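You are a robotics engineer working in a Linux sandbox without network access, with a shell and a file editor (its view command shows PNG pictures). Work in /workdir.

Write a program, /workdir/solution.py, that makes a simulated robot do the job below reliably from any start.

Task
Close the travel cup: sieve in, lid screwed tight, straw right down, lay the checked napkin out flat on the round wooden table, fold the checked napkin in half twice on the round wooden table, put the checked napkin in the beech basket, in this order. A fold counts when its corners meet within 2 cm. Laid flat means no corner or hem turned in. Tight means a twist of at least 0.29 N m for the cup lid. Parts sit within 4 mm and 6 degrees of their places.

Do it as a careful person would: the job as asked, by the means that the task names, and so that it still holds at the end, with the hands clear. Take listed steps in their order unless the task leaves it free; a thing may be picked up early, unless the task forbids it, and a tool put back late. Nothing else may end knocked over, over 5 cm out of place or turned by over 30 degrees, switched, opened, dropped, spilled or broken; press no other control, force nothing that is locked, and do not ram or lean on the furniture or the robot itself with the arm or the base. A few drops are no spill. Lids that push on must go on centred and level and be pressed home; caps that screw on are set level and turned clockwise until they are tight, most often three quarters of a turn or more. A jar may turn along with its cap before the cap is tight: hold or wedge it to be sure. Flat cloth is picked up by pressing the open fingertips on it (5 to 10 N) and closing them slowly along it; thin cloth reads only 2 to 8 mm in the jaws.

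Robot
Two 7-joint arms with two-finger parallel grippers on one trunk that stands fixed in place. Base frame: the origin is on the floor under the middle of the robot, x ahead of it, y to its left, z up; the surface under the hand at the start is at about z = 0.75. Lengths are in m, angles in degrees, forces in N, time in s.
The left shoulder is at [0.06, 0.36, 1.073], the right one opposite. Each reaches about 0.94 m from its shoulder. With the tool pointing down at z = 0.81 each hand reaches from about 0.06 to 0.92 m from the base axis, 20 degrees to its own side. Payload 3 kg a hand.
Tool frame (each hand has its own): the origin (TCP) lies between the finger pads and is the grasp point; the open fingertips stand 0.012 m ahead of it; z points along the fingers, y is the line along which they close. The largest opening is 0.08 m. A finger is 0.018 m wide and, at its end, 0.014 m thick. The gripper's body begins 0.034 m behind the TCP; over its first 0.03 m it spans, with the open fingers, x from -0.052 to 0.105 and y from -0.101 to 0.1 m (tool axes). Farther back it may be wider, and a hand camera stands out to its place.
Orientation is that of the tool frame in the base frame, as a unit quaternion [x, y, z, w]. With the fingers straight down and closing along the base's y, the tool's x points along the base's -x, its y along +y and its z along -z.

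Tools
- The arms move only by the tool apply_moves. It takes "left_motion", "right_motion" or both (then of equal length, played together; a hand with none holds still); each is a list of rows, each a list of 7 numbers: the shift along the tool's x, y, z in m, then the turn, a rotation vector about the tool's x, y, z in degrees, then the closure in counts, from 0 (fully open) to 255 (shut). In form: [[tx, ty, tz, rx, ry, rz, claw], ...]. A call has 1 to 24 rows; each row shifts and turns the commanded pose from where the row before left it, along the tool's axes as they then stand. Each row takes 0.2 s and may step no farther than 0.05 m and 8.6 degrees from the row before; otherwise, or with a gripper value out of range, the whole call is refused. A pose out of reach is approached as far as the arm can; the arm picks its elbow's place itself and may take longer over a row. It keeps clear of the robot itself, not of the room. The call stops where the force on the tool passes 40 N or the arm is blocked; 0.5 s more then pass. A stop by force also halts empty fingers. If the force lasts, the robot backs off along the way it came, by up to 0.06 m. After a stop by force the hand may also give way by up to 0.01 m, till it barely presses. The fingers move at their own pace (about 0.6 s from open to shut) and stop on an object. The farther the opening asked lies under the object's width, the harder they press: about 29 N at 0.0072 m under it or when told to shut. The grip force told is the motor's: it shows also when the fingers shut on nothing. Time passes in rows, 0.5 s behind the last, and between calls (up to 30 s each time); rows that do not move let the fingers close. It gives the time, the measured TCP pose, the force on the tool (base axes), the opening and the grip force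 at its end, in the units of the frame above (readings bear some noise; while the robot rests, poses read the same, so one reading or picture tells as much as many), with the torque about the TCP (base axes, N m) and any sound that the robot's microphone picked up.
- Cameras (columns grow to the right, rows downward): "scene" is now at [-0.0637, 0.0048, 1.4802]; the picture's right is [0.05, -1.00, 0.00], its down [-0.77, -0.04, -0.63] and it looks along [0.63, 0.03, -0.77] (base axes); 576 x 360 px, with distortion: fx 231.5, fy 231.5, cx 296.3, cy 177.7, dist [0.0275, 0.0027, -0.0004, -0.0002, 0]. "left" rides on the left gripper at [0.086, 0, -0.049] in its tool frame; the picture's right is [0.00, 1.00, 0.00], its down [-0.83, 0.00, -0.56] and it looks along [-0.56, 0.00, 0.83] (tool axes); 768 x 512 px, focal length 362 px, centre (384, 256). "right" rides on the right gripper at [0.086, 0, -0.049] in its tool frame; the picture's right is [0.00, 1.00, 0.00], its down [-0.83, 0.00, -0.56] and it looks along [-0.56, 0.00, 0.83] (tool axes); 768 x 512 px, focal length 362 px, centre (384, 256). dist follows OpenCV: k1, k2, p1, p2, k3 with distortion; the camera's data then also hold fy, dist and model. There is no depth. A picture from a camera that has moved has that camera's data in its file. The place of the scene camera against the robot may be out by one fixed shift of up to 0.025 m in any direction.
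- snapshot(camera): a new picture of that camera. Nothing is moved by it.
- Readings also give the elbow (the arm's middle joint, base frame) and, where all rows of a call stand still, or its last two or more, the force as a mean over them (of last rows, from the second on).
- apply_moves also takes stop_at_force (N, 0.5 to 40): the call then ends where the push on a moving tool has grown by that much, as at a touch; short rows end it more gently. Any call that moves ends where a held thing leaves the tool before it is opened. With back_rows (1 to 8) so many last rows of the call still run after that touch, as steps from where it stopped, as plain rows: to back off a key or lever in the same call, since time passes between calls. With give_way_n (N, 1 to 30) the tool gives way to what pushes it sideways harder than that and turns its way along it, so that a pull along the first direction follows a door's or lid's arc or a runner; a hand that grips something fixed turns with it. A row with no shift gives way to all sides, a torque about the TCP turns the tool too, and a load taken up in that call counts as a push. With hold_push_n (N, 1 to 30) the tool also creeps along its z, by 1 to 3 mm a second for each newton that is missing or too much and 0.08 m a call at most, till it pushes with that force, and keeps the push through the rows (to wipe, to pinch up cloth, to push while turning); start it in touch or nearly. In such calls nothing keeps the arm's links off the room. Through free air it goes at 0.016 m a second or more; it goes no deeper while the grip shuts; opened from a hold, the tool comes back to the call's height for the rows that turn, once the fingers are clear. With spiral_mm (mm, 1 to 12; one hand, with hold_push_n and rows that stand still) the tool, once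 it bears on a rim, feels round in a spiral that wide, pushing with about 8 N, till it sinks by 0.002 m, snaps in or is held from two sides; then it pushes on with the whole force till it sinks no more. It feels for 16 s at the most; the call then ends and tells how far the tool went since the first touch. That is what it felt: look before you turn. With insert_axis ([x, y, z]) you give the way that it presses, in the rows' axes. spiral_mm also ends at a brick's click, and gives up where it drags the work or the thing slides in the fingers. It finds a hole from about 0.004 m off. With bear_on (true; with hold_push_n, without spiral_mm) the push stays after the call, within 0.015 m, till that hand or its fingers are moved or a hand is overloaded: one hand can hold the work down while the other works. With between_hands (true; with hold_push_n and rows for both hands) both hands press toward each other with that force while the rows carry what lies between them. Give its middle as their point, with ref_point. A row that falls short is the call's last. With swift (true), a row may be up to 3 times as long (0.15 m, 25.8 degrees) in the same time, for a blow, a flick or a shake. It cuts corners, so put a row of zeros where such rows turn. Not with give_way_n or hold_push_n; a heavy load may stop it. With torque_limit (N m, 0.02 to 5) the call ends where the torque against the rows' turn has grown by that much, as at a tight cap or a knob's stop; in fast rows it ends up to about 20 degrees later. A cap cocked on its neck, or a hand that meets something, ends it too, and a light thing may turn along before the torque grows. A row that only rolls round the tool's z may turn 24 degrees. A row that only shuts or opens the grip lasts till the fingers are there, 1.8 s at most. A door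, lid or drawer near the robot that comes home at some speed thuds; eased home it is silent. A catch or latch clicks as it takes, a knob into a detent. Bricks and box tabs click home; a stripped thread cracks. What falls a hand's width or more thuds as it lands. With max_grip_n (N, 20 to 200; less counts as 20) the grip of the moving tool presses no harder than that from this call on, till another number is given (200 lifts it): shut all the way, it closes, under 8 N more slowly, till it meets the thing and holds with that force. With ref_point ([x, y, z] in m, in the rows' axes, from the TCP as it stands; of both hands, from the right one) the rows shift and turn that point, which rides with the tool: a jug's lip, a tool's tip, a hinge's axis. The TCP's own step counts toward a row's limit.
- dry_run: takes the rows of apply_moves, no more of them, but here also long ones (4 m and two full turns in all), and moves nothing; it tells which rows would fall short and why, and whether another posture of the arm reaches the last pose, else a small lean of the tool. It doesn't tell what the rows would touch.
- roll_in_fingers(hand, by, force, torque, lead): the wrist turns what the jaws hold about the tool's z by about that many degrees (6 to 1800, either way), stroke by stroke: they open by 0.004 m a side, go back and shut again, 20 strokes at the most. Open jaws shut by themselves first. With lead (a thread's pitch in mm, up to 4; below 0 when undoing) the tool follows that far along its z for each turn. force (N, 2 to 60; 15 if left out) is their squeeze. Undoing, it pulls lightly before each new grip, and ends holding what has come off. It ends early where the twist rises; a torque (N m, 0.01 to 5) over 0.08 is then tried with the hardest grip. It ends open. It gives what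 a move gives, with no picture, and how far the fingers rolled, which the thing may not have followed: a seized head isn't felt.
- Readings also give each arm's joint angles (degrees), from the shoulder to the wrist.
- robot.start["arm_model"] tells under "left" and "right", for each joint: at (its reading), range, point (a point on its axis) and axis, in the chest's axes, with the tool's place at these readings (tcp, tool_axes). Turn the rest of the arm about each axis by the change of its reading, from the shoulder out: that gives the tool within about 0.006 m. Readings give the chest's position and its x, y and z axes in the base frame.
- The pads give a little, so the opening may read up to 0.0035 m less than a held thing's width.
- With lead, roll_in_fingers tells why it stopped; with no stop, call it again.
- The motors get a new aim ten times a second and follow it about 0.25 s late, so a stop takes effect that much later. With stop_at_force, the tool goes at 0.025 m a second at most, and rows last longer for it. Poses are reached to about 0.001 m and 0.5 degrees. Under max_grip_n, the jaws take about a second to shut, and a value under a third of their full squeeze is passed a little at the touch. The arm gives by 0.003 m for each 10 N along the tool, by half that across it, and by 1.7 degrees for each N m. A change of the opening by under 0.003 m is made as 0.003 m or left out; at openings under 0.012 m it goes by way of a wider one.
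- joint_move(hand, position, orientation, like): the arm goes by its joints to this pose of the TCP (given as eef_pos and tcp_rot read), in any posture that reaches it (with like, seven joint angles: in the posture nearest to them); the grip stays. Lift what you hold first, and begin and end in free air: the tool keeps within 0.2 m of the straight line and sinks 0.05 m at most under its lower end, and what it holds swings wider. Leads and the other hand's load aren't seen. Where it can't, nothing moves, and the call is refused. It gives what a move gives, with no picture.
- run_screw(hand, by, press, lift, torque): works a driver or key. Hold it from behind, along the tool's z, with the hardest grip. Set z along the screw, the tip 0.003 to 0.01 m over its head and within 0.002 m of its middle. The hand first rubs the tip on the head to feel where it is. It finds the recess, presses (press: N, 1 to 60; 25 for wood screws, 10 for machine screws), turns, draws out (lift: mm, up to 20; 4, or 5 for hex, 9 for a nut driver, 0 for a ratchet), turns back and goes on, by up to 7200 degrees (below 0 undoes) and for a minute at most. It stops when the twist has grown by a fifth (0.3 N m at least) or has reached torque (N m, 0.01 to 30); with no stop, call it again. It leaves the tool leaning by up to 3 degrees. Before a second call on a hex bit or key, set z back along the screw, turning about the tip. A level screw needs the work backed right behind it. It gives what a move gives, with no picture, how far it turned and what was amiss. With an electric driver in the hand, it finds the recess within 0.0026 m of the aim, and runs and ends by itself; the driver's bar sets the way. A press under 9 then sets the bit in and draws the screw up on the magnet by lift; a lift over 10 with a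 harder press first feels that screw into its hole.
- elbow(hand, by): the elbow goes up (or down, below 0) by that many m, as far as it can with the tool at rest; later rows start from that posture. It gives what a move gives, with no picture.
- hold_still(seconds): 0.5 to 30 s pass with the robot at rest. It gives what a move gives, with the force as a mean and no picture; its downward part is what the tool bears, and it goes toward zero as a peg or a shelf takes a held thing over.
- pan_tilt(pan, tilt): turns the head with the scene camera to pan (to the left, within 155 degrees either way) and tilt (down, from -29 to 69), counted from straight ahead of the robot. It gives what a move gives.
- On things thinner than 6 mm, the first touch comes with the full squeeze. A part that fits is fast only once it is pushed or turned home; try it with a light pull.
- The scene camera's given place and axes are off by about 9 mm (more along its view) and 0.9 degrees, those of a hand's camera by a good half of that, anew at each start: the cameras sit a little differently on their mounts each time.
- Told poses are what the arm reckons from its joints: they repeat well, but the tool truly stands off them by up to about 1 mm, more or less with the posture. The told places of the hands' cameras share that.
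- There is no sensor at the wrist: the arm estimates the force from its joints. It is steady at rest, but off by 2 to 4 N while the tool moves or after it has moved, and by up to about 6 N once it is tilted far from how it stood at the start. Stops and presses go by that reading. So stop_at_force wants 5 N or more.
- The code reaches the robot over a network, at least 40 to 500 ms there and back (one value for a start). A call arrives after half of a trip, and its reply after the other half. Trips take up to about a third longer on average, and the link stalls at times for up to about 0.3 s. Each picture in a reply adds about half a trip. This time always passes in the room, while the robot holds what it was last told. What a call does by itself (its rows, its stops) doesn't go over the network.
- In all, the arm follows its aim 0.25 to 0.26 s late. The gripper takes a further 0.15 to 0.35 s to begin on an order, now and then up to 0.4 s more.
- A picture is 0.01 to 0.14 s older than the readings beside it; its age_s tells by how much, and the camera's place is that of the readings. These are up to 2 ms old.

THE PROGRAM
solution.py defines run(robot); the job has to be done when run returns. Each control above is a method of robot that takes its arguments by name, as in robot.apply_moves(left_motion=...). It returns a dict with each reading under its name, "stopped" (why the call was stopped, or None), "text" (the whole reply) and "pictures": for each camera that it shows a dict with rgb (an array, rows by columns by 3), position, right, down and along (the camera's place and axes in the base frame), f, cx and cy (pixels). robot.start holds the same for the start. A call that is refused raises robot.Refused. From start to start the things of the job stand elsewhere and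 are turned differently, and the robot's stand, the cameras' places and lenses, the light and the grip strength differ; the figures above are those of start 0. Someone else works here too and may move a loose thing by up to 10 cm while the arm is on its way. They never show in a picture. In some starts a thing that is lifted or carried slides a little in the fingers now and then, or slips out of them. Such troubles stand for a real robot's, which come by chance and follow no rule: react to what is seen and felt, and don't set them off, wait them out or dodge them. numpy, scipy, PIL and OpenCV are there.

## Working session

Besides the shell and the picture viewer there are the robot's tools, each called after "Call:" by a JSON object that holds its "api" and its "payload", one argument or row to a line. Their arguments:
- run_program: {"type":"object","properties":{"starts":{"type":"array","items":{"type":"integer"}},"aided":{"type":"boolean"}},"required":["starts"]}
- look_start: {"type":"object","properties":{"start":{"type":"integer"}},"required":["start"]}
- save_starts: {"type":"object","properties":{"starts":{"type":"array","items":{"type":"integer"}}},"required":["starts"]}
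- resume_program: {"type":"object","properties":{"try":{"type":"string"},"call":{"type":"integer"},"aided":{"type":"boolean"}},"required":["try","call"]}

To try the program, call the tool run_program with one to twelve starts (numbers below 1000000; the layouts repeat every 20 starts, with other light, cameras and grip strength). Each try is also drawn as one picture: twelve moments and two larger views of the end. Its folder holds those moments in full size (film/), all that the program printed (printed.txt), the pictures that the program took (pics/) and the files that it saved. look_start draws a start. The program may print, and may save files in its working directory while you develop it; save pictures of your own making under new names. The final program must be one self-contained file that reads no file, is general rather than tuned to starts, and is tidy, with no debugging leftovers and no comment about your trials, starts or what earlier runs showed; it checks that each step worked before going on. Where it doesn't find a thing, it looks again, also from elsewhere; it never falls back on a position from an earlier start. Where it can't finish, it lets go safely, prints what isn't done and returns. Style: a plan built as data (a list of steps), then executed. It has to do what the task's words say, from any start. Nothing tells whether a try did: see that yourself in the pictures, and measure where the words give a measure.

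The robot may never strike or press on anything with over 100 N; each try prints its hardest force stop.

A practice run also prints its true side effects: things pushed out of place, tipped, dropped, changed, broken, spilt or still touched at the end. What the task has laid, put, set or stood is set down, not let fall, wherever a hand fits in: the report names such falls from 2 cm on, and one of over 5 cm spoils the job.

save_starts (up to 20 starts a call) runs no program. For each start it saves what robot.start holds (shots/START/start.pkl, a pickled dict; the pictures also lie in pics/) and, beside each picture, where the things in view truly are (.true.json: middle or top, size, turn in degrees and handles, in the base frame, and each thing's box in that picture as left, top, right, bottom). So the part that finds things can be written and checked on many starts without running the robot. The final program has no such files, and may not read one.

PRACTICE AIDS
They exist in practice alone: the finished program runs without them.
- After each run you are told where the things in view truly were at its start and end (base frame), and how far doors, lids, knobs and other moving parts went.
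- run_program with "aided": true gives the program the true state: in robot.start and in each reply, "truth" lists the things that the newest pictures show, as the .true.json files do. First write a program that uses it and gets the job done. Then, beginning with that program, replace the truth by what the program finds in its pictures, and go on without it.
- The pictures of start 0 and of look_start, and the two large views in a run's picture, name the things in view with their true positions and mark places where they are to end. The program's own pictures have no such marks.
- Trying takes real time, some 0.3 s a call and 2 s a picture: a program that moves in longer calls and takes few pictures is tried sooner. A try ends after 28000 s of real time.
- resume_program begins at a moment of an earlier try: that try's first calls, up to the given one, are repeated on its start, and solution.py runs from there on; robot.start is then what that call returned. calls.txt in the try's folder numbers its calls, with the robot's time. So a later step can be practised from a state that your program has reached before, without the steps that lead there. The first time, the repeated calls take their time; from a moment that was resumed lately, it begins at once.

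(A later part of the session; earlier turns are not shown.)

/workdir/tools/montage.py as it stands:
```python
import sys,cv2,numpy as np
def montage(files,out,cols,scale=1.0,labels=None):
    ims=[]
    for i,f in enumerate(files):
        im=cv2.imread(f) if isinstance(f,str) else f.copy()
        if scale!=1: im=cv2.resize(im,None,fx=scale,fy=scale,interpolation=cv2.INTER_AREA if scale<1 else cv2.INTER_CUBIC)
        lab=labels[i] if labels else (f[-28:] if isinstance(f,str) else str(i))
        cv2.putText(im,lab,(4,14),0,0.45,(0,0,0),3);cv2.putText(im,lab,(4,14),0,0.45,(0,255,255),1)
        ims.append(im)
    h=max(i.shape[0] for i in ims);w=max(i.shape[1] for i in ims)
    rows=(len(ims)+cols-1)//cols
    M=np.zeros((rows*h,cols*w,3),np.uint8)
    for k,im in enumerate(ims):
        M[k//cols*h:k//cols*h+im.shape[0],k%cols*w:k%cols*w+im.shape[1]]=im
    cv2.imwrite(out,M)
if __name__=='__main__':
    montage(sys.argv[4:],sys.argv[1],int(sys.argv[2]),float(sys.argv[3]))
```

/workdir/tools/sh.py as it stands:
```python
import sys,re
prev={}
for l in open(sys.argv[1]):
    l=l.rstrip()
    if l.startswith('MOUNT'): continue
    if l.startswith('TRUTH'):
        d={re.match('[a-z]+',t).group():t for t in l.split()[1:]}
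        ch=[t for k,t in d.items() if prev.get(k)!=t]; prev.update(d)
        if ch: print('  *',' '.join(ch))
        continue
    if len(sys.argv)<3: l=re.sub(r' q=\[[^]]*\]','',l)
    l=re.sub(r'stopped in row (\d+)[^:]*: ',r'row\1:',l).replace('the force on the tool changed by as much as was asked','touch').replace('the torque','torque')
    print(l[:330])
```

Call:
{"api": "run_program", "payload": {
  "starts": [0,2,3,6,8,14,5,15,1,4,10,9],
  "aided": true
}}

```text
start 0: the program ran to its end; ended at 98 s after 51 calls; force stops 3, the hardest at 40 N; side effects: none; picture: runs/013_start0/film.png
truly, at the start (base frame, m): travel cup middle [0.611, -0.141, 0.814], turned -90.0 degrees; pip sieve middle [0.708, -0.143, 0.773], turned -90.0 degrees; drinking straw middle [0.711, -0.056, 0.849], turned -90.0 degrees; cup lid middle [0.611, -0.054, 0.774], turned -90.0 degrees; checked napkin middle [0.548, -0.379, 0.767], its own corners [[0.65, -0.32, 0.752], [0.642, -0.41, 0.751], [0.563, -0.534, 0.751], [0.457, -0.339, 0.752]], 32% lying open; round wooden table top [0.833, -0.381, 0.75], turned -90.0 degrees; beech basket inside top [0.651, -0.656, 0.755], turned -90.0 degrees; cup tray middle [0.656, -0.101, 0.772], turned -90.0 degrees
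truly, at the end (base frame, m): travel cup middle [0.611, -0.141, 0.814], turned -90.0 degrees; pip sieve middle [0.708, -0.143, 0.773], turned -90.0 degrees; drinking straw middle [0.711, -0.056, 0.849], turned -90.0 degrees; cup lid middle [0.611, -0.054, 0.774], turned -90.0 degrees; checked napkin middle [0.507, -0.315, 0.755], its own corners [[0.578, -0.129, 0.806], [0.7, -0.421, 0.751], [0.397, -0.522, 0.751], [0.375, -0.218, 0.751]], 78% lying open; round wooden table top [0.833, -0.381, 0.75], turned -90.0 degrees; beech basket inside top [0.651, -0.656, 0.755], turned -90.0 degrees; cup tray middle [0.656, -0.101, 0.772], turned -90.0 degrees; beech basket middle [0.651, -0.656, 0.77], turned -90.0 degrees
seen [[546,-538],[446,-290]] 157 -77; miss l; weak 0.0037 8.8; weak 0.0032 2.8; seen [[408,-477],[429,-215]] 61 -10; weak 0.0025 0.0; miss r; weak 0.0228 0.0; half 0.1564 False; FLAT 0.78 0.745 [[578,-129],[700,-421],[397,-522],[375,-218]];

start 2: the program ran to its end; ended at 69 s after 40 calls; force stops 0; side effects: none; picture: runs/013_start2/film.png
truly, at the start (base frame, m): travel cup middle [0.611, -0.141, 0.814], turned -90.0 degrees; pip sieve middle [0.708, -0.143, 0.773], turned -90.0 degrees; drinking straw middle [0.711, -0.056, 0.849], turned -90.0 degrees; cup lid middle [0.611, -0.054, 0.774], turned -90.0 degrees; checked napkin middle [0.548, -0.379, 0.767], its own corners [[0.65, -0.32, 0.752], [0.642, -0.41, 0.751], [0.563, -0.534, 0.751], [0.457, -0.339, 0.752]], 32% lying open; round wooden table top [0.833, -0.381, 0.75], turned -90.0 degrees; beech basket inside top [0.651, -0.656, 0.755], turned -90.0 degrees; cup tray middle [0.656, -0.101, 0.772], turned -90.0 degrees
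truly, at the end (base frame, m): travel cup middle [0.611, -0.141, 0.814], turned -90.0 degrees; pip sieve middle [0.708, -0.143, 0.773], turned -90.0 degrees; drinking straw middle [0.711, -0.056, 0.849], turned -90.0 degrees; cup lid middle [0.611, -0.054, 0.774], turned -90.0 degrees; checked napkin middle [0.523, -0.308, 0.757], its own corners [[0.637, -0.224, 0.752], [0.704, -0.409, 0.751], [0.457, -0.5, 0.751], [0.411, -0.218, 0.751]], 66% lying open; round wooden table top [0.833, -0.381, 0.75], turned -90.0 degrees; beech basket inside top [0.651, -0.656, 0.755], turned -90.0 degrees; cup tray middle [0.656, -0.101, 0.772], turned -90.0 degrees; beech basket middle [0.651, -0.656, 0.77], turned -90.0 degrees
seen [[546,-539],[445,-289]] 123 -77; miss l; seen [[427,-475],[434,-205]] 73 -97; half 0.1358 True; FLAT 0.66 0.745 [[637,-224],[704,-409],[457,-500],[411,-218]];

start 3: the program ran to its end; ended at 289 s after 131 calls; force stops 3, the hardest at 40 N; side effects: none; picture: runs/013_start3/film.png
truly, at the start (base frame, m): travel cup middle [0.611, -0.141, 0.814], turned -90.0 degrees; pip sieve middle [0.708, -0.143, 0.773], turned -90.0 degrees; drinking straw middle [0.711, -0.056, 0.849], turned -90.0 degrees; cup lid middle [0.611, -0.054, 0.774], turned -90.0 degrees; checked napkin middle [0.548, -0.379, 0.767], its own corners [[0.65, -0.32, 0.752], [0.642, -0.41, 0.751], [0.563, -0.534, 0.751], [0.457, -0.339, 0.752]], 32% lying open; round wooden table top [0.833, -0.381, 0.75], turned -90.0 degrees; beech basket inside top [0.651, -0.656, 0.755], turned -90.0 degrees; cup tray middle [0.656, -0.101, 0.772], turned -90.0 degrees
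truly, at the end (base frame, m): travel cup middle [0.617, -0.145, 0.814], turned -84.0 degrees; pip sieve middle [0.708, -0.143, 0.773], turned -90.0 degrees; drinking straw middle [0.711, -0.056, 0.849], turned -90.0 degrees; cup lid middle [0.611, -0.054, 0.774], turned -90.0 degrees; checked napkin middle [0.609, -0.62, 0.775], its own corners [[0.535, -0.643, 0.798], [0.506, -0.562, 0.765], [0.718, -0.664, 0.756], [0.568, -0.709, 0.756]], 23% lying open; round wooden table top [0.833, -0.381, 0.75], turned -90.0 degrees; beech basket inside top [0.651, -0.656, 0.755], turned -90.0 degrees; beech basket middle [0.651, -0.656, 0.77], turned -90.0 degrees; cup tray middle [0.656, -0.101, 0.772], turned -90.0 degrees
seen [[546,-540],[446,-290]] 125 -78; seen [[440,-506],[445,-197]] 78 -65; half 0.1479 True; FLAT 0.95 0.745 [[738,-194],[731,-526],[407,-528],[411,-210]]; weak 0.0042 5.9; weak 0.0027 6.7; short l 0.031; short r 0.015; short l 0.255; short r 0.266; hem [3,19] -7 322; FOLD1 [[0,-21],[-4,15]] 0.78; SLID [[0,-23],[-11,19]] 0.774; two 2 [[0,-23],[-11,19]] 0.0023 [1,22]; weak 0.0199 0.2; two 3 [[-5,-22],[-11,19]] 0.0032 [30,49]; short l 0.186; short r 0.143; short l 0.123; short r 0.189; hem2 [159,-39] [26,-1,1] 0.062; short l 0.138; short r 0.143; FOLD2 [[-24,-11],[28,12],[5,13],[-9,-13]] 0.798; weak 0.0047 8.8; weak 0.0029 6.9; four 0.0029; BASKET [[-47,2],[-76,83],[136,-19],[-14,-64]] 0.813;

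start 6: the program ran to its end; ended at 78 s after 42 calls; force stops 0; side effects: none; picture: runs/013_start6/film.png
truly, at the start (base frame, m): travel cup middle [0.611, -0.141, 0.814], turned -90.0 degrees; pip sieve middle [0.708, -0.143, 0.773], turned -90.0 degrees; drinking straw middle [0.711, -0.056, 0.849], turned -90.0 degrees; cup lid middle [0.611, -0.054, 0.774], turned -90.0 degrees; checked napkin middle [0.548, -0.379, 0.767], its own corners [[0.65, -0.32, 0.752], [0.642, -0.41, 0.751], [0.563, -0.534, 0.751], [0.457, -0.339, 0.752]], 32% lying open; round wooden table top [0.833, -0.381, 0.75], turned -90.0 degrees; beech basket inside top [0.651, -0.656, 0.755], turned -90.0 degrees; cup tray middle [0.656, -0.101, 0.772], turned -90.0 degrees
truly, at the end (base frame, m): travel cup middle [0.611, -0.141, 0.814], turned -90.0 degrees; pip sieve middle [0.708, -0.143, 0.773], turned -90.0 degrees; drinking straw middle [0.711, -0.056, 0.849], turned -90.0 degrees; cup lid middle [0.611, -0.054, 0.774], turned -90.0 degrees; checked napkin middle [0.53, -0.312, 0.756], its own corners [[0.647, -0.164, 0.78], [0.712, -0.41, 0.751], [0.444, -0.502, 0.751], [0.508, -0.263, 0.751]], 67% lying open; round wooden table top [0.833, -0.381, 0.75], turned -90.0 degrees; beech basket inside top [0.651, -0.656, 0.755], turned -90.0 degrees; cup tray middle [0.656, -0.101, 0.772], turned -90.0 degrees; beech basket middle [0.651, -0.656, 0.77], turned -90.0 degrees
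seen [[539,-540],[442,-286]] 121 -74; miss l; seen [[441,-480],[391,-218]] 73 -15; half 0.1398 True; FLAT 0.67 0.745 [[647,-164],[712,-410],[444,-502],[508,-263]];

start 8: the program ran to its end; ended at 207 s after 104 calls; force stops 2, the hardest at 43 N; side effects: picnic napkin is still touched; picture: runs/013_start8/film.png
truly, at the start (base frame, m): travel cup middle [0.611, -0.141, 0.814], turned -90.0 degrees; pip sieve middle [0.708, -0.143, 0.773], turned -90.0 degrees; drinking straw middle [0.711, -0.056, 0.849], turned -90.0 degrees; cup lid middle [0.611, -0.054, 0.774], turned -90.0 degrees; checked napkin middle [0.548, -0.379, 0.767], its own corners [[0.65, -0.32, 0.752], [0.642, -0.41, 0.751], [0.563, -0.534, 0.751], [0.457, -0.339, 0.752]], 32% lying open; round wooden table top [0.833, -0.381, 0.75], turned -90.0 degrees; beech basket inside top [0.651, -0.656, 0.755], turned -90.0 degrees; cup tray middle [0.656, -0.101, 0.772], turned -90.0 degrees
truly, at the end (base frame, m): travel cup middle [0.629, -0.122, 0.814], turned -85.0 degrees; drinking straw middle [0.711, -0.056, 0.849], turned -90.0 degrees; cup lid middle [0.611, -0.054, 0.774], turned -90.0 degrees; checked napkin middle [0.566, -0.363, 0.756], its own corners [[0.403, -0.336, 0.767], [0.637, -0.526, 0.752], [0.643, -0.511, 0.754], [0.442, -0.337, 0.76]], 47% lying open; beech basket inside top [0.651, -0.656, 0.755], turned -90.0 degrees; cup tray middle [0.656, -0.101, 0.772], turned -90.0 degrees; beech basket middle [0.651, -0.656, 0.77], turned -90.0 degrees
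seen [[544,-540],[446,-288]] 122 -79; seen [[438,-503],[448,-196]] 77 -76; half 0.1492 True; FLAT 0.93 0.745 [[732,-216],[707,-541],[386,-514],[400,-216]]; weak 0.0041 3.7; hem [5,5] -8 310; FOLD1 [[5,-15],[14,-6]] 0.774; SLID [[4,-17],[14,3]] 0.774; weak 0.0076 8.1; two 1 [[4,-17],[14,3]] 0.0018 [36,28]; weak 0.0426 0.1; miss l; miss l; miss l; gave up;

start 14: the program ran to its end; ended at 85 s after 40 calls; force stops 1, the hardest at 40 N; side effects: none; picture: runs/013_start14/film.png
truly, at the start (base frame, m): travel cup middle [0.611, -0.141, 0.814], turned -90.0 degrees; pip sieve middle [0.708, -0.143, 0.773], turned -90.0 degrees; drinking straw middle [0.711, -0.056, 0.849], turned -90.0 degrees; cup lid middle [0.611, -0.054, 0.774], turned -90.0 degrees; checked napkin middle [0.548, -0.379, 0.767], its own corners [[0.65, -0.32, 0.752], [0.642, -0.41, 0.751], [0.563, -0.534, 0.751], [0.457, -0.339, 0.752]], 32% lying open; round wooden table top [0.833, -0.381, 0.75], turned -90.0 degrees; beech basket inside top [0.651, -0.656, 0.755], turned -90.0 degrees; cup tray middle [0.656, -0.101, 0.772], turned -90.0 degrees
truly, at the end (base frame, m): travel cup middle [0.611, -0.141, 0.814], turned -90.0 degrees; pip sieve middle [0.708, -0.143, 0.773], turned -90.0 degrees; drinking straw middle [0.711, -0.056, 0.849], turned -90.0 degrees; cup lid middle [0.611, -0.054, 0.774], turned -90.0 degrees; checked napkin middle [0.507, -0.319, 0.754], its own corners [[0.609, -0.213, 0.773], [0.701, -0.405, 0.751], [0.403, -0.523, 0.751], [0.479, -0.267, 0.751]], 73% lying open; round wooden table top [0.833, -0.381, 0.75], turned -90.0 degrees; beech basket inside top [0.651, -0.656, 0.755], turned -90.0 degrees; cup tray middle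 [0.656, -0.101, 0.772], turned -90.0 degrees; beech basket middle [0.651, -0.656, 0.77], turned -90.0 degrees
seen [[546,-538],[445,-289]] 85 -76; miss l; seen [[415,-480],[385,-218]] 65 -42; half 0.1367 True; FLAT 0.73 0.745 [[609,-213],[701,-405],[403,-523],[479,-267]];

start 5: the program ran to its end; ended at 206 s after 123 calls; force stops 0; side effects: picnic napkin is still touched; picture: runs/013_start5/film.png
truly, at the start (base frame, m): travel cup middle [0.661, -0.191, 0.814], turned -90.0 degrees; pip sieve middle [0.758, -0.193, 0.773], turned -90.0 degrees; drinking straw middle [0.761, -0.106, 0.849], turned -90.0 degrees; cup lid middle [0.661, -0.104, 0.774], turned -90.0 degrees; checked napkin middle [0.598, -0.429, 0.767], its own corners [[0.7, -0.37, 0.752], [0.692, -0.46, 0.751], [0.613, -0.584, 0.751], [0.507, -0.389, 0.752]], 32% lying open; round wooden table top [0.883, -0.431, 0.75], turned -90.0 degrees; beech basket inside top [0.701, -0.706, 0.755], turned -90.0 degrees
truly, at the end (base frame, m): drinking straw middle [0.761, -0.106, 0.849], turned -90.0 degrees; checked napkin middle [0.601, -0.423, 0.756], its own corners [[0.428, -0.4, 0.755], [0.714, -0.545, 0.751], [0.719, -0.544, 0.754], [0.485, -0.392, 0.775]], 45% lying open; round wooden table top [0.883, -0.431, 0.75], turned -90.0 degrees; beech basket inside top [0.701, -0.706, 0.755], turned -90.0 degrees; cup tray middle [0.706, -0.151, 0.772], turned -90.0 degrees; beech basket middle [0.701, -0.706, 0.77], turned -90.0 degrees
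seen [[447,-514],[430,-214]] 79 -81; seen [[416,-497],[453,-197]] 68 -76; half 0.15 True; FLAT 0.93 0.71 [[703,-196],[697,-525],[417,-536],[376,-215]]; PULLED 0.96 [[729,-196],[727,-526],[411,-535],[399,-214]]; weak 0.0044 8.5; hem [0,10] -1 320; FOLD1 [[34,-12],[2,-8]] 0.771; SLID [[35,-7],[2,-3]] 0.776; two 1 [[35,-7],[2,-3]] 0.0024 [10,33]; two 2 [[65,-9],[4,-4]] 0.0037 [21,42]; miss l; miss l; miss l; gave up;

start 15: the program ran to its end; ended at 217 s after 106 calls; force stops 2, the hardest at 40 N; side effects: picnic napkin is still touched; picture: runs/013_start15/film.png
truly, at the start (base frame, m): travel cup middle [0.711, -0.141, 0.814], turned -90.0 degrees; pip sieve middle [0.808, -0.143, 0.773], turned -90.0 degrees; drinking straw middle [0.811, -0.056, 0.849], turned -90.0 degrees; cup lid middle [0.711, -0.054, 0.774], turned -90.0 degrees; checked napkin middle [0.648, -0.379, 0.767], its own corners [[0.75, -0.32, 0.752], [0.742, -0.41, 0.751], [0.663, -0.534, 0.751], [0.557, -0.339, 0.752]], 32% lying open; round wooden table top [0.933, -0.381, 0.75], turned -90.0 degrees; beech basket inside top [0.751, -0.656, 0.755], turned -90.0 degrees; cup tray middle [0.756, -0.101, 0.772], turned -90.0 degrees; blue striped towel middle [0.505, 0.299, 0.619], its own corners [[0.395, 0.35, 0.601], [0.428, 0.234, 0.601], [0.59, 0.3, 0.638], [0.619, 0.356, 0.603]], 25% lying open
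truly, at the end (base frame, m): drinking straw middle [0.811, -0.056, 0.849], turned -90.0 degrees; checked napkin middle [0.655, -0.353, 0.756], its own corners [[0.485, -0.314, 0.755], [0.783, -0.459, 0.751], [0.765, -0.467, 0.753], [0.524, -0.322, 0.776]], 43% lying open; beech basket inside top [0.751, -0.656, 0.755], turned -90.0 degrees; cup tray middle [0.756, -0.101, 0.772], turned -90.0 degrees; beech basket middle [0.751, -0.656, 0.77], turned -90.0 degrees
seen [[472,-525],[432,-230]] 89 -79; seen [[432,-504],[453,-196]] 73 -72; half 0.1507 True; FLAT 0.89 0.7 [[697,-196],[683,-529],[380,-525],[369,-216]]; PULLED 0.94 [[732,-197],[717,-529],[395,-523],[400,-205]]; weak 0.005 5.1; weak 0.0025 5.9; hem [12,18] 2 328; FOLD1 [[8,-17],[-6,8]] 0.774; SLID [[7,-21],[-16,11]] 0.772; weak 0.0198 0.5; two 0 [[7,-21],[-16,11]] 0.0029 [16,43]; weak 0.0263 0.1; miss l; weak 0.023 1.3; miss l; weak 0.0464 0.0; miss l; gave up;

start 1: the program ran to its end; ended at 59 s after 33 calls; force stops 0; side effects: none; picture: runs/013_start1/film.png
truly, at the start (base frame, m): travel cup middle [0.661, -0.041, 0.814], turned -90.0 degrees; pip sieve middle [0.758, -0.043, 0.773], turned -90.0 degrees; drinking straw middle [0.761, 0.044, 0.849], turned -90.0 degrees; cup lid middle [0.661, 0.046, 0.774], turned -90.0 degrees; checked napkin middle [0.598, -0.279, 0.767], its own corners [[0.7, -0.22, 0.752], [0.692, -0.31, 0.751], [0.613, -0.434, 0.751], [0.507, -0.239, 0.752]], 32% lying open; round wooden table top [0.883, -0.281, 0.75], turned -90.0 degrees; beech basket inside top [0.701, -0.556, 0.755], turned -90.0 degrees; cup tray middle [0.706, -0.001, 0.772], turned -90.0 degrees
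truly, at the end (base frame, m): travel cup middle [0.661, -0.041, 0.814], turned -90.0 degrees; pip sieve middle [0.758, -0.043, 0.773], turned -90.0 degrees; drinking straw middle [0.761, 0.044, 0.849], turned -90.0 degrees; cup lid middle [0.661, 0.046, 0.774], turned -90.0 degrees; checked napkin middle [0.607, -0.233, 0.754], its own corners [[0.762, -0.072, 0.77], [0.776, -0.374, 0.751], [0.462, -0.41, 0.751], [0.493, -0.128, 0.751]], 83% lying open; round wooden table top [0.883, -0.281, 0.75], turned -90.0 degrees; beech basket inside top [0.701, -0.556, 0.755], turned -90.0 degrees; beech basket middle [0.701, -0.556, 0.77], turned -90.0 degrees; cup tray middle [0.706, -0.001, 0.772], turned -90.0 degrees
seen [[563,-534],[457,-339]] 140 -74; seen [[410,-479],[435,-232]] 54 -42; half 0.1351 True; FLAT 0.83 0.745 [[712,-172],[726,-474],[412,-510],[443,-228]];

start 4: the program ran to its end; ended at 94 s after 46 calls; force stops 3, the hardest at 40 N; side effects: none; picture: runs/013_start4/film.png
truly, at the start (base frame, m): travel cup middle [0.611, -0.091, 0.814], turned -90.0 degrees; pip sieve middle [0.708, -0.093, 0.773], turned -90.0 degrees; drinking straw middle [0.711, -0.006, 0.849], turned -90.0 degrees; cup lid middle [0.611, -0.004, 0.774], turned -90.0 degrees; checked napkin middle [0.548, -0.329, 0.767], its own corners [[0.65, -0.27, 0.752], [0.642, -0.36, 0.751], [0.563, -0.484, 0.751], [0.457, -0.289, 0.752]], 32% lying open; round wooden table top [0.833, -0.331, 0.75], turned -90.0 degrees; beech basket inside top [0.651, -0.606, 0.755], turned -90.0 degrees
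truly, at the end (base frame, m): travel cup middle [0.611, -0.091, 0.814], turned -90.0 degrees; pip sieve middle [0.708, -0.093, 0.773], turned -90.0 degrees; drinking straw middle [0.711, -0.006, 0.849], turned -90.0 degrees; cup lid middle [0.611, -0.004, 0.774], turned -90.0 degrees; checked napkin middle [0.53, -0.257, 0.758], its own corners [[0.652, -0.132, 0.792], [0.707, -0.371, 0.751], [0.402, -0.435, 0.751], [0.477, -0.225, 0.751]], 67% lying open; round wooden table top [0.833, -0.331, 0.75], turned -90.0 degrees; beech basket inside top [0.651, -0.606, 0.755], turned -90.0 degrees; cup tray middle [0.656, -0.051, 0.772], turned -90.0 degrees; beech basket middle [0.651, -0.606, 0.77], turned -90.0 degrees
seen [[563,-534],[458,-333]] 141 -76; miss l; seen [[414,-477],[392,-269]] 59 -26; weak 0.0178 0.0; miss r; half 0.1359 True; FLAT 0.67 0.745 [[652,-182],[707,-421],[402,-485],[477,-275]];

start 10: the program ran to its end; ended at 47 s after 29 calls; force stops 0; side effects: picnic napkin is still touched; picture: runs/013_start10/film.png
truly, at the start (base frame, m): travel cup middle [0.511, -0.041, 0.814], turned -90.0 degrees; pip sieve middle [0.608, -0.043, 0.773], turned -90.0 degrees; drinking straw middle [0.611, 0.044, 0.849], turned -90.0 degrees; cup lid middle [0.511, 0.046, 0.774], turned -90.0 degrees; checked napkin middle [0.448, -0.279, 0.767], its own corners [[0.55, -0.22, 0.752], [0.542, -0.31, 0.751], [0.463, -0.434, 0.751], [0.357, -0.239, 0.752]], 32% lying open; round wooden table top [0.733, -0.281, 0.75], turned -90.0 degrees; beech basket inside top [0.551, -0.556, 0.755], turned -90.0 degrees; cup tray middle [0.556, -0.001, 0.772], turned -90.0 degrees
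truly, at the end (base frame, m): checked napkin middle [0.424, -0.219, 0.765], its own corners [[0.544, -0.231, 0.763], [0.55, -0.304, 0.751], [0.307, -0.383, 0.751], [0.341, -0.093, 0.752]], 47% lying open; round wooden table top [0.733, -0.281, 0.75], turned -90.0 degrees; cup tray middle [0.556, -0.001, 0.772], turned -90.0 degrees; beech basket middle [0.551, -0.556, 0.77], turned -90.0 degrees
seen [[563,-534],[457,-339]] 141 -75; weak 0.0027 4.5; seen [[407,-484],[441,-193]] 60 -87; miss r; miss r; miss r; gave up;

start 9: the program ran to its end; ended at 254 s after 131 calls; force stops 3, the hardest at 40 N; side effects: none; picture: runs/013_start9/film.png
truly, at the start (base frame, m): travel cup middle [0.661, -0.091, 0.814], turned -90.0 degrees; pip sieve middle [0.758, -0.093, 0.773], turned -90.0 degrees; drinking straw middle [0.761, -0.006, 0.849], turned -90.0 degrees; cup lid middle [0.661, -0.004, 0.774], turned -90.0 degrees; checked napkin middle [0.598, -0.329, 0.767], its own corners [[0.7, -0.27, 0.752], [0.692, -0.36, 0.751], [0.613, -0.484, 0.751], [0.507, -0.289, 0.752]], 32% lying open; round wooden table top [0.883, -0.331, 0.75], turned -90.0 degrees; beech basket inside top [0.701, -0.606, 0.755], turned -90.0 degrees
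truly, at the end (base frame, m): travel cup middle [0.661, -0.091, 0.814], turned -90.0 degrees; cup lid middle [0.661, -0.004, 0.774], turned -90.0 degrees; checked napkin middle [0.586, -0.32, 0.754], its own corners [[0.429, -0.26, 0.751], [0.709, -0.428, 0.751], [0.704, -0.438, 0.754], [0.449, -0.249, 0.757]], 41% lying open; round wooden table top [0.883, -0.331, 0.75], turned -90.0 degrees; beech basket inside top [0.701, -0.606, 0.755], turned -90.0 degrees; cup tray middle [0.706, -0.051, 0.772], turned -90.0 degrees
seen [[558,-537],[450,-304]] 135 -77; seen [[433,-505],[452,-197]] 70 -34; weak 0.0022 4.6; half 0.149 True; FLAT 0.95 0.745 [[739,-192],[736,-520],[413,-528],[413,-203]]; weak 0.0044 4.8; hem [-1,8] 0 326; FOLD1 [[9,-4],[-1,-6]] 0.785; SLID [[18,-4],[-4,-6]] 0.772; weak 0.0289 0.1; two 1 [[18,-4],[-4,-6]] 0.0048 [2,32]; weak 0.0314 4.0; weak 0.0044 9.8; two 3 [[18,-13],[-7,-4]] 0.0033 [1,30]; weak 0.0118 1.1; two 0 [[18,-13],[-10,-1]] 0.0033 [10,33]; two 2 [[20,-10],[-10,-1]] 0.0044 [1,36];
```

```bash
cd /workdir; f=""; for s in 2 6 1 10 4; do f="$f $(ls runs/013_start$s/pics/*.png | tail -n +4 | head -4)"; done; python3 tools/montage.py tmp/m.png 4 0.58 $f; for s in 2 6 10; do echo == $s; python3 tools/sh.py runs/013_start$s/log.txt | cut -c1-150 | sed 's/ e=[^ ]*//' | grep -A22 "SAY seen" | grep -v "z=0.8" | head -32; done
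```

```text
== 2
SAY seen [[546,-539],[445,-289]] 123 -77
t=14.2 l [0.4202,-0.1993,0.9791] az=70 F=[0.1,1.5,0.0] T=-0.15 w=0.08 g=0.0
t=14.2 r [0.5497,-0.5492,1.0298] az=180 F=[0.5,0.3,1.1] T=0.04 w=0.0797 g=0.1
t=16.9 l [0.4618,-0.3149,0.7643] az=58 F=[-1.3,2.6,7.0] T=0.01 w=0.0418 g=0.2
t=18.1 l [0.4618,-0.3151,0.764] az=58 F=[-1.3,3.5,9.7] T=0.01 w=0.0418 g=0.1
t=20.5 l [0.4629,-0.3153,0.7642] az=58 F=[1.5,0.3,10.4] T=0.0 w=0.0 g=28.1
t=21.3 l [0.4606,-0.3138,0.7739] az=58 F=[0.9,0.4,-1.0] T=-0.06 w=0.0 g=28.0
SAY miss l
t=22.1 l [0.4616,-0.3135,0.7899] az=58 F=[2.8,0.5,0.7] T=-0.01 w=0.0 g=27.8
t=24.2 l [0.4641,-0.3161,0.764] az=58 F=[-1.7,0.2,4.5] T=-0.1 w=0.0474 g=0.0
t=25.4 l [0.4646,-0.3167,0.7637] az=58 F=[-1.4,1.9,9.2] T=-0.02 w=0.0471 g=0.1
t=28.0 l [0.4654,-0.317,0.764] az=58 F=[0.6,1.9,10.8] T=-0.13 w=0.0028 g=21.5
t=28.8 l [0.4633,-0.3158,0.7754] az=58 F=[1.0,-0.3,-0.3] T=-0.19 w=0.0028 g=21.2
t=30.7 l [0.4555,-0.2148,0.7893] az=80 F=[1.1,-0.1,1.8] T=-0.14 w=0.0028 g=21.8
t=33.4 r [0.5201,-0.4755,0.9723] az=230 F=[0.7,0.4,-0.1] T=-0.09 w=0.0797 g=0.0
NAP right [[641,-258,772],[652,-354,751],[427,-475,751],[434,-205,752]] 0.46 0.804 [[652,-354,751],[491,-177,770],[398,-265,773],[427,-475,751]]
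SAY seen [[427,-475],[434,-205]] 73 -97
t=36.1 r [0.4696,-0.5196,0.9001] az=290 F=[0.2,0.6,0.8] T=-0.11 w=0.0797 g=0.0
t=38.5 r [0.4454,-0.4502,0.7637] az=298 F=[-3.1,2.4,22.9] T=-0.17 w=0.0422 g=0.2
t=39.7 r [0.4446,-0.4503,0.7638] az=298 F=[-0.1,-0.9,2.9] T=-0.26 w=0.0422 g=0.1
t=42.1 r [0.4454,-0.4499,0.7638] az=298 F=[-3.7,0.9,22.1] T=-0.23 w=0.0015 g=36.2
t=42.9 r [0.4446,-0.4504,0.7768] az=298 F=[-0.1,-0.1,-0.6] T=-0.07 w=0.0015 g=35.5
t=46.9 l [0.4792,-0.2292,1.1208] az=90 F=[2.2,-7.5,-0.4] T=-0.15 w=0.0028 g=21.4
t=46.9 r [0.479,-0.504,1.1205] az=270 F=[-0.4,6.7,-0.7] T=-0.18 w=0.0015 g=36.0
t=48.0 l [0.4782,-0.228,1.1216] az=90 F=[2.5,-4.5,1.5] T=-0.25 w=0.0028 g=22.0 row1:touch
t=48.0 r [0.4786,-0.5056,1.1203] az=270 F=[1.1,7.4,-1.1] T=-0.17 w=0.0015 g=35.8 row1:touch
SAY half 0.1358 True
t=48.8 l [0.4796,-0.2297,1.1209] az=90 F=[2.2,-2.2,0.3] T=-0.19 w=0.0028 g=21.9
t=48.8 r [0.4788,-0.5034,1.1208] az=270 F=[1.0,4.9,-0.4] T=-0.17 w=0.0015 g=35.5
t=51.6 l [0.7441,-0.2308,1.081] az=90 F=[1.7,-0.4,0.3] T=-0.33 w=0.0028 g=22.0
t=51.6 r [0.7446,-0.5038,1.0824] az=270 F=[0.4,2.7,-0.3] T=-0.05 w=0.0015 g=36.1
t=52.8 l [0.7443,-0.2309,1.0811] az=90 F=[1.2,-0.9,0.1] T=-0.36 w=0.0028 g=22.4
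== 6
SAY seen [[539,-540],[442,-286]] 121 -74
t=16.2 l [0.4193,-0.2002,0.9791] az=70 F=[-1.1,1.0,2.3] T=0.0 w=0.08 g=0.1
t=16.2 r [0.5499,-0.549,1.0292] az=180 F=[-0.5,0.0,-0.5] T=0.03 w=0.08 g=0.0
t=19.1 l [0.4594,-0.3114,0.7649] az=61 F=[-1.8,2.4,7.5] T=0.04 w=0.0417 g=0.0
t=20.3 l [0.46,-0.3127,0.7645] az=61 F=[-1.7,3.0,10.6] T=0.01 w=0.0416 g=0.0
t=23.2 l [0.4613,-0.3127,0.7647] az=61 F=[0.0,-2.8,9.8] T=-0.03 w=0.0 g=17.5
t=24.2 l [0.4592,-0.3107,0.7751] az=61 F=[-0.4,0.1,0.0] T=-0.04 w=0.0 g=17.4
SAY miss l
t=25.0 l [0.4592,-0.3108,0.7899] az=61 F=[-1.1,-0.6,0.5] T=-0.14 w=0.0 g=17.1
t=27.3 l [0.4619,-0.3126,0.7647] az=61 F=[-0.9,0.9,5.9] T=-0.12 w=0.0468 g=0.1
t=28.5 l [0.462,-0.3133,0.7646] az=61 F=[-0.7,2.5,10.4] T=-0.07 w=0.0467 g=0.1
t=31.4 l [0.4629,-0.3129,0.7652] az=61 F=[0.5,1.3,10.3] T=-0.14 w=0.0022 g=22.0
t=32.2 l [0.4618,-0.3116,0.7751] az=61 F=[-0.6,-0.2,1.0] T=-0.18 w=0.0022 g=21.7
t=34.1 l [0.4547,-0.215,0.7907] az=80 F=[-0.3,0.2,1.0] T=-0.07 w=0.0022 g=22.1
t=37.7 r [0.5203,-0.4758,0.9723] az=230 F=[0.2,-2.6,-0.7] T=-0.06 w=0.08 g=0.0
NAP right [[618,-283,784],[642,-361,751],[441,-480,751],[391,-218,751]] 0.43 0.797 [[642,-361,751],[469,-176,766],[391,-218,751],[441,-480,751]]
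SAY seen [[441,-480],[391,-218]] 73 -15
t=40.6 r [0.4697,-0.5204,0.8987] az=290 F=[0.6,-0.8,-0.3] T=0.2 w=0.08 g=0.0
t=43.1 r [0.4596,-0.456,0.7634] az=298 F=[0.4,-2.0,2.4] T=0.15 w=0.0421 g=0.5
t=44.4 r [0.4598,-0.4561,0.7633] az=298 F=[-0.5,-0.3,5.6] T=0.06 w=0.0421 g=0.5
t=49.2 r [0.4595,-0.456,0.7634] az=298 F=[0.8,0.0,5.1] T=0.12 w=0.0018 g=22.0
t=50.1 r [0.4584,-0.455,0.7767] az=298 F=[-0.1,-1.1,-0.8] T=-0.12 w=0.0018 g=22.0
t=54.3 l [0.4787,-0.2284,1.1217] az=90 F=[-1.1,-5.8,1.9] T=-0.18 w=0.0022 g=21.9
t=54.3 r [0.4782,-0.5063,1.1208] az=270 F=[-1.2,4.2,-3.7] T=-0.04 w=0.0018 g=21.9
t=55.6 l [0.4775,-0.2243,1.1233] az=90 F=[-0.5,-5.6,2.0] T=-0.02 w=0.0022 g=22.1 row1:touch
t=55.6 r [0.4779,-0.5098,1.1214] az=270 F=[0.0,5.1,-1.6] T=-0.02 w=0.0018 g=22.0 row1:touch
SAY half 0.1398 True
t=56.5 l [0.4793,-0.2265,1.1225] az=90 F=[-0.6,-3.0,2.3] T=-0.02 w=0.0022 g=22.2
t=56.5 r [0.4784,-0.508,1.1208] az=270 F=[0.1,1.3,-1.8] T=0.02 w=0.0018 g=22.6
t=59.4 l [0.744,-0.227,1.0802] az=90 F=[-2.0,-6.0,-0.7] T=0.05 w=0.0022 g=21.5
t=59.4 r [0.7431,-0.5072,1.0816] az=270 F=[-1.3,0.6,-1.3] T=-0.03 w=0.0018 g=22.2
t=60.6 l [0.7442,-0.2271,1.0792] az=90 F=[-1.3,-5.7,0.0] T=-0.03 w=0.0022 g=21.6
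== 10
SAY seen [[563,-534],[457,-339]] 141 -75
t=7.9 l [0.3201,-0.0995,0.9794] az=70 F=[-0.9,-1.0,-1.3] T=-0.07 w=0.0801 g=0.0
t=7.9 r [0.4503,-0.4489,1.0302] az=180 F=[-0.6,-0.2,1.2] T=-0.04 w=0.0801 g=0.1
t=10.8 l [0.3747,-0.2635,0.7639] az=60 F=[-1.9,0.6,7.3] T=-0.02 w=0.0417 g=0.1
t=12.0 l [0.3746,-0.2634,0.7637] az=60 F=[-1.5,0.0,9.2] T=-0.03 w=0.042 g=0.0
t=18.0 l [0.3749,-0.264,0.7638] az=60 F=[-0.9,0.1,9.9] T=-0.06 w=0.0027 g=4.5
SAY weak 0.0027 4.5
t=20.1 l [0.3749,-0.2637,0.7638] az=59 F=[0.1,-1.4,5.4] T=-0.05 w=0.0015 g=33.3
t=21.6 l [0.374,-0.2643,0.7768] az=59 F=[-2.3,-0.6,0.6] T=-0.16 w=0.0015 g=32.9
t=23.9 l [0.3551,-0.1146,0.7883] az=80 F=[-0.2,0.1,0.9] T=-0.19 w=0.0015 g=32.7
t=27.5 r [0.4205,-0.3762,0.9728] az=230 F=[-0.7,0.2,1.3] T=0.04 w=0.0801 g=0.1
NAP right [[644,-331,763],[650,-404,751],[407,-484,751],[441,-193,752]] 0.47 0.802 [[650,-404,751],[619,-262,764],[387,-242,776],[407,-484,751]]
SAY seen [[407,-484],[441,-193]] 60 -87
t=30.2 r [0.3696,-0.4196,0.8999] az=290 F=[0.1,0.4,1.8] T=-0.01 w=0.0801 g=0.1
t=31.8 r [0.3397,-0.3787,0.8475] az=286 F=[-0.5,-0.3,1.4] T=-0.03 w=0.042 g=0.0
t=33.0 r [0.34,-0.3786,0.8426] az=286 F=[-1.7,-0.4,1.7] T=-0.1 w=0.042 g=0.0
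t=34.6 r [0.3395,-0.3786,0.8393] az=286 F=[-1.0,1.0,1.5] T=0.01 w=0.0 g=23.2
t=35.4 r [0.3394,-0.3787,0.8296] az=286 F=[-1.0,-0.6,0.4] T=0.02 w=0.0 g=23.3
SAY miss r
t=36.1 r [0.3393,-0.3789,0.8296] az=286 F=[-0.7,-0.6,0.3] T=0.1 w=0.0 g=23.9
t=37.4 r [0.3398,-0.3788,0.8288] az=286 F=[-0.9,0.2,1.8] T=-0.07 w=0.0471 g=0.0
t=38.2 r [0.3397,-0.3786,0.8277] az=286 F=[-0.4,1.2,2.4] T=0.01 w=0.0471 g=0.1
t=39.8 r [0.34,-0.3785,0.8255] az=286 F=[-0.9,0.1,2.0] T=0.12 w=0.0 g=25.7
t=40.6 r [0.34,-0.3786,0.8255] az=286 F=[-1.2,0.0,2.1] T=0.1 w=0.0 g=25.7
SAY miss r
t=41.4 r [0.34,-0.3786,0.8255] az=286 F=[-1.1,0.0,2.2] T=0.12 w=0.0 g=25.5
t=42.7 r [0.34,-0.3786,0.8255] az=286 F=[-1.0,0.0,2.1] T=0.1 w=0.0522 g=0.0
t=43.5 r [0.34,-0.3785,0.8247] az=286 F=[-1.0,0.3,1.8] T=0.05 w=0.0522 g=0.1
t=45.3 r [0.3397,-0.3787,0.8236] az=286 F=[-1.2,1.0,1.4] T=0.0 w=0.0 g=24.3
t=46.1 r [0.3397,-0.3787,0.8237] az=286 F=[-1.4,1.1,1.3] T=0.02 w=0.0 g=25.0
SAY miss r
t=46.9 r [0.3397,-0.3787,0.8236] az=286 F=[-1.2,0.8,1.4] T=0.02 w=0.0 g=25.4
```

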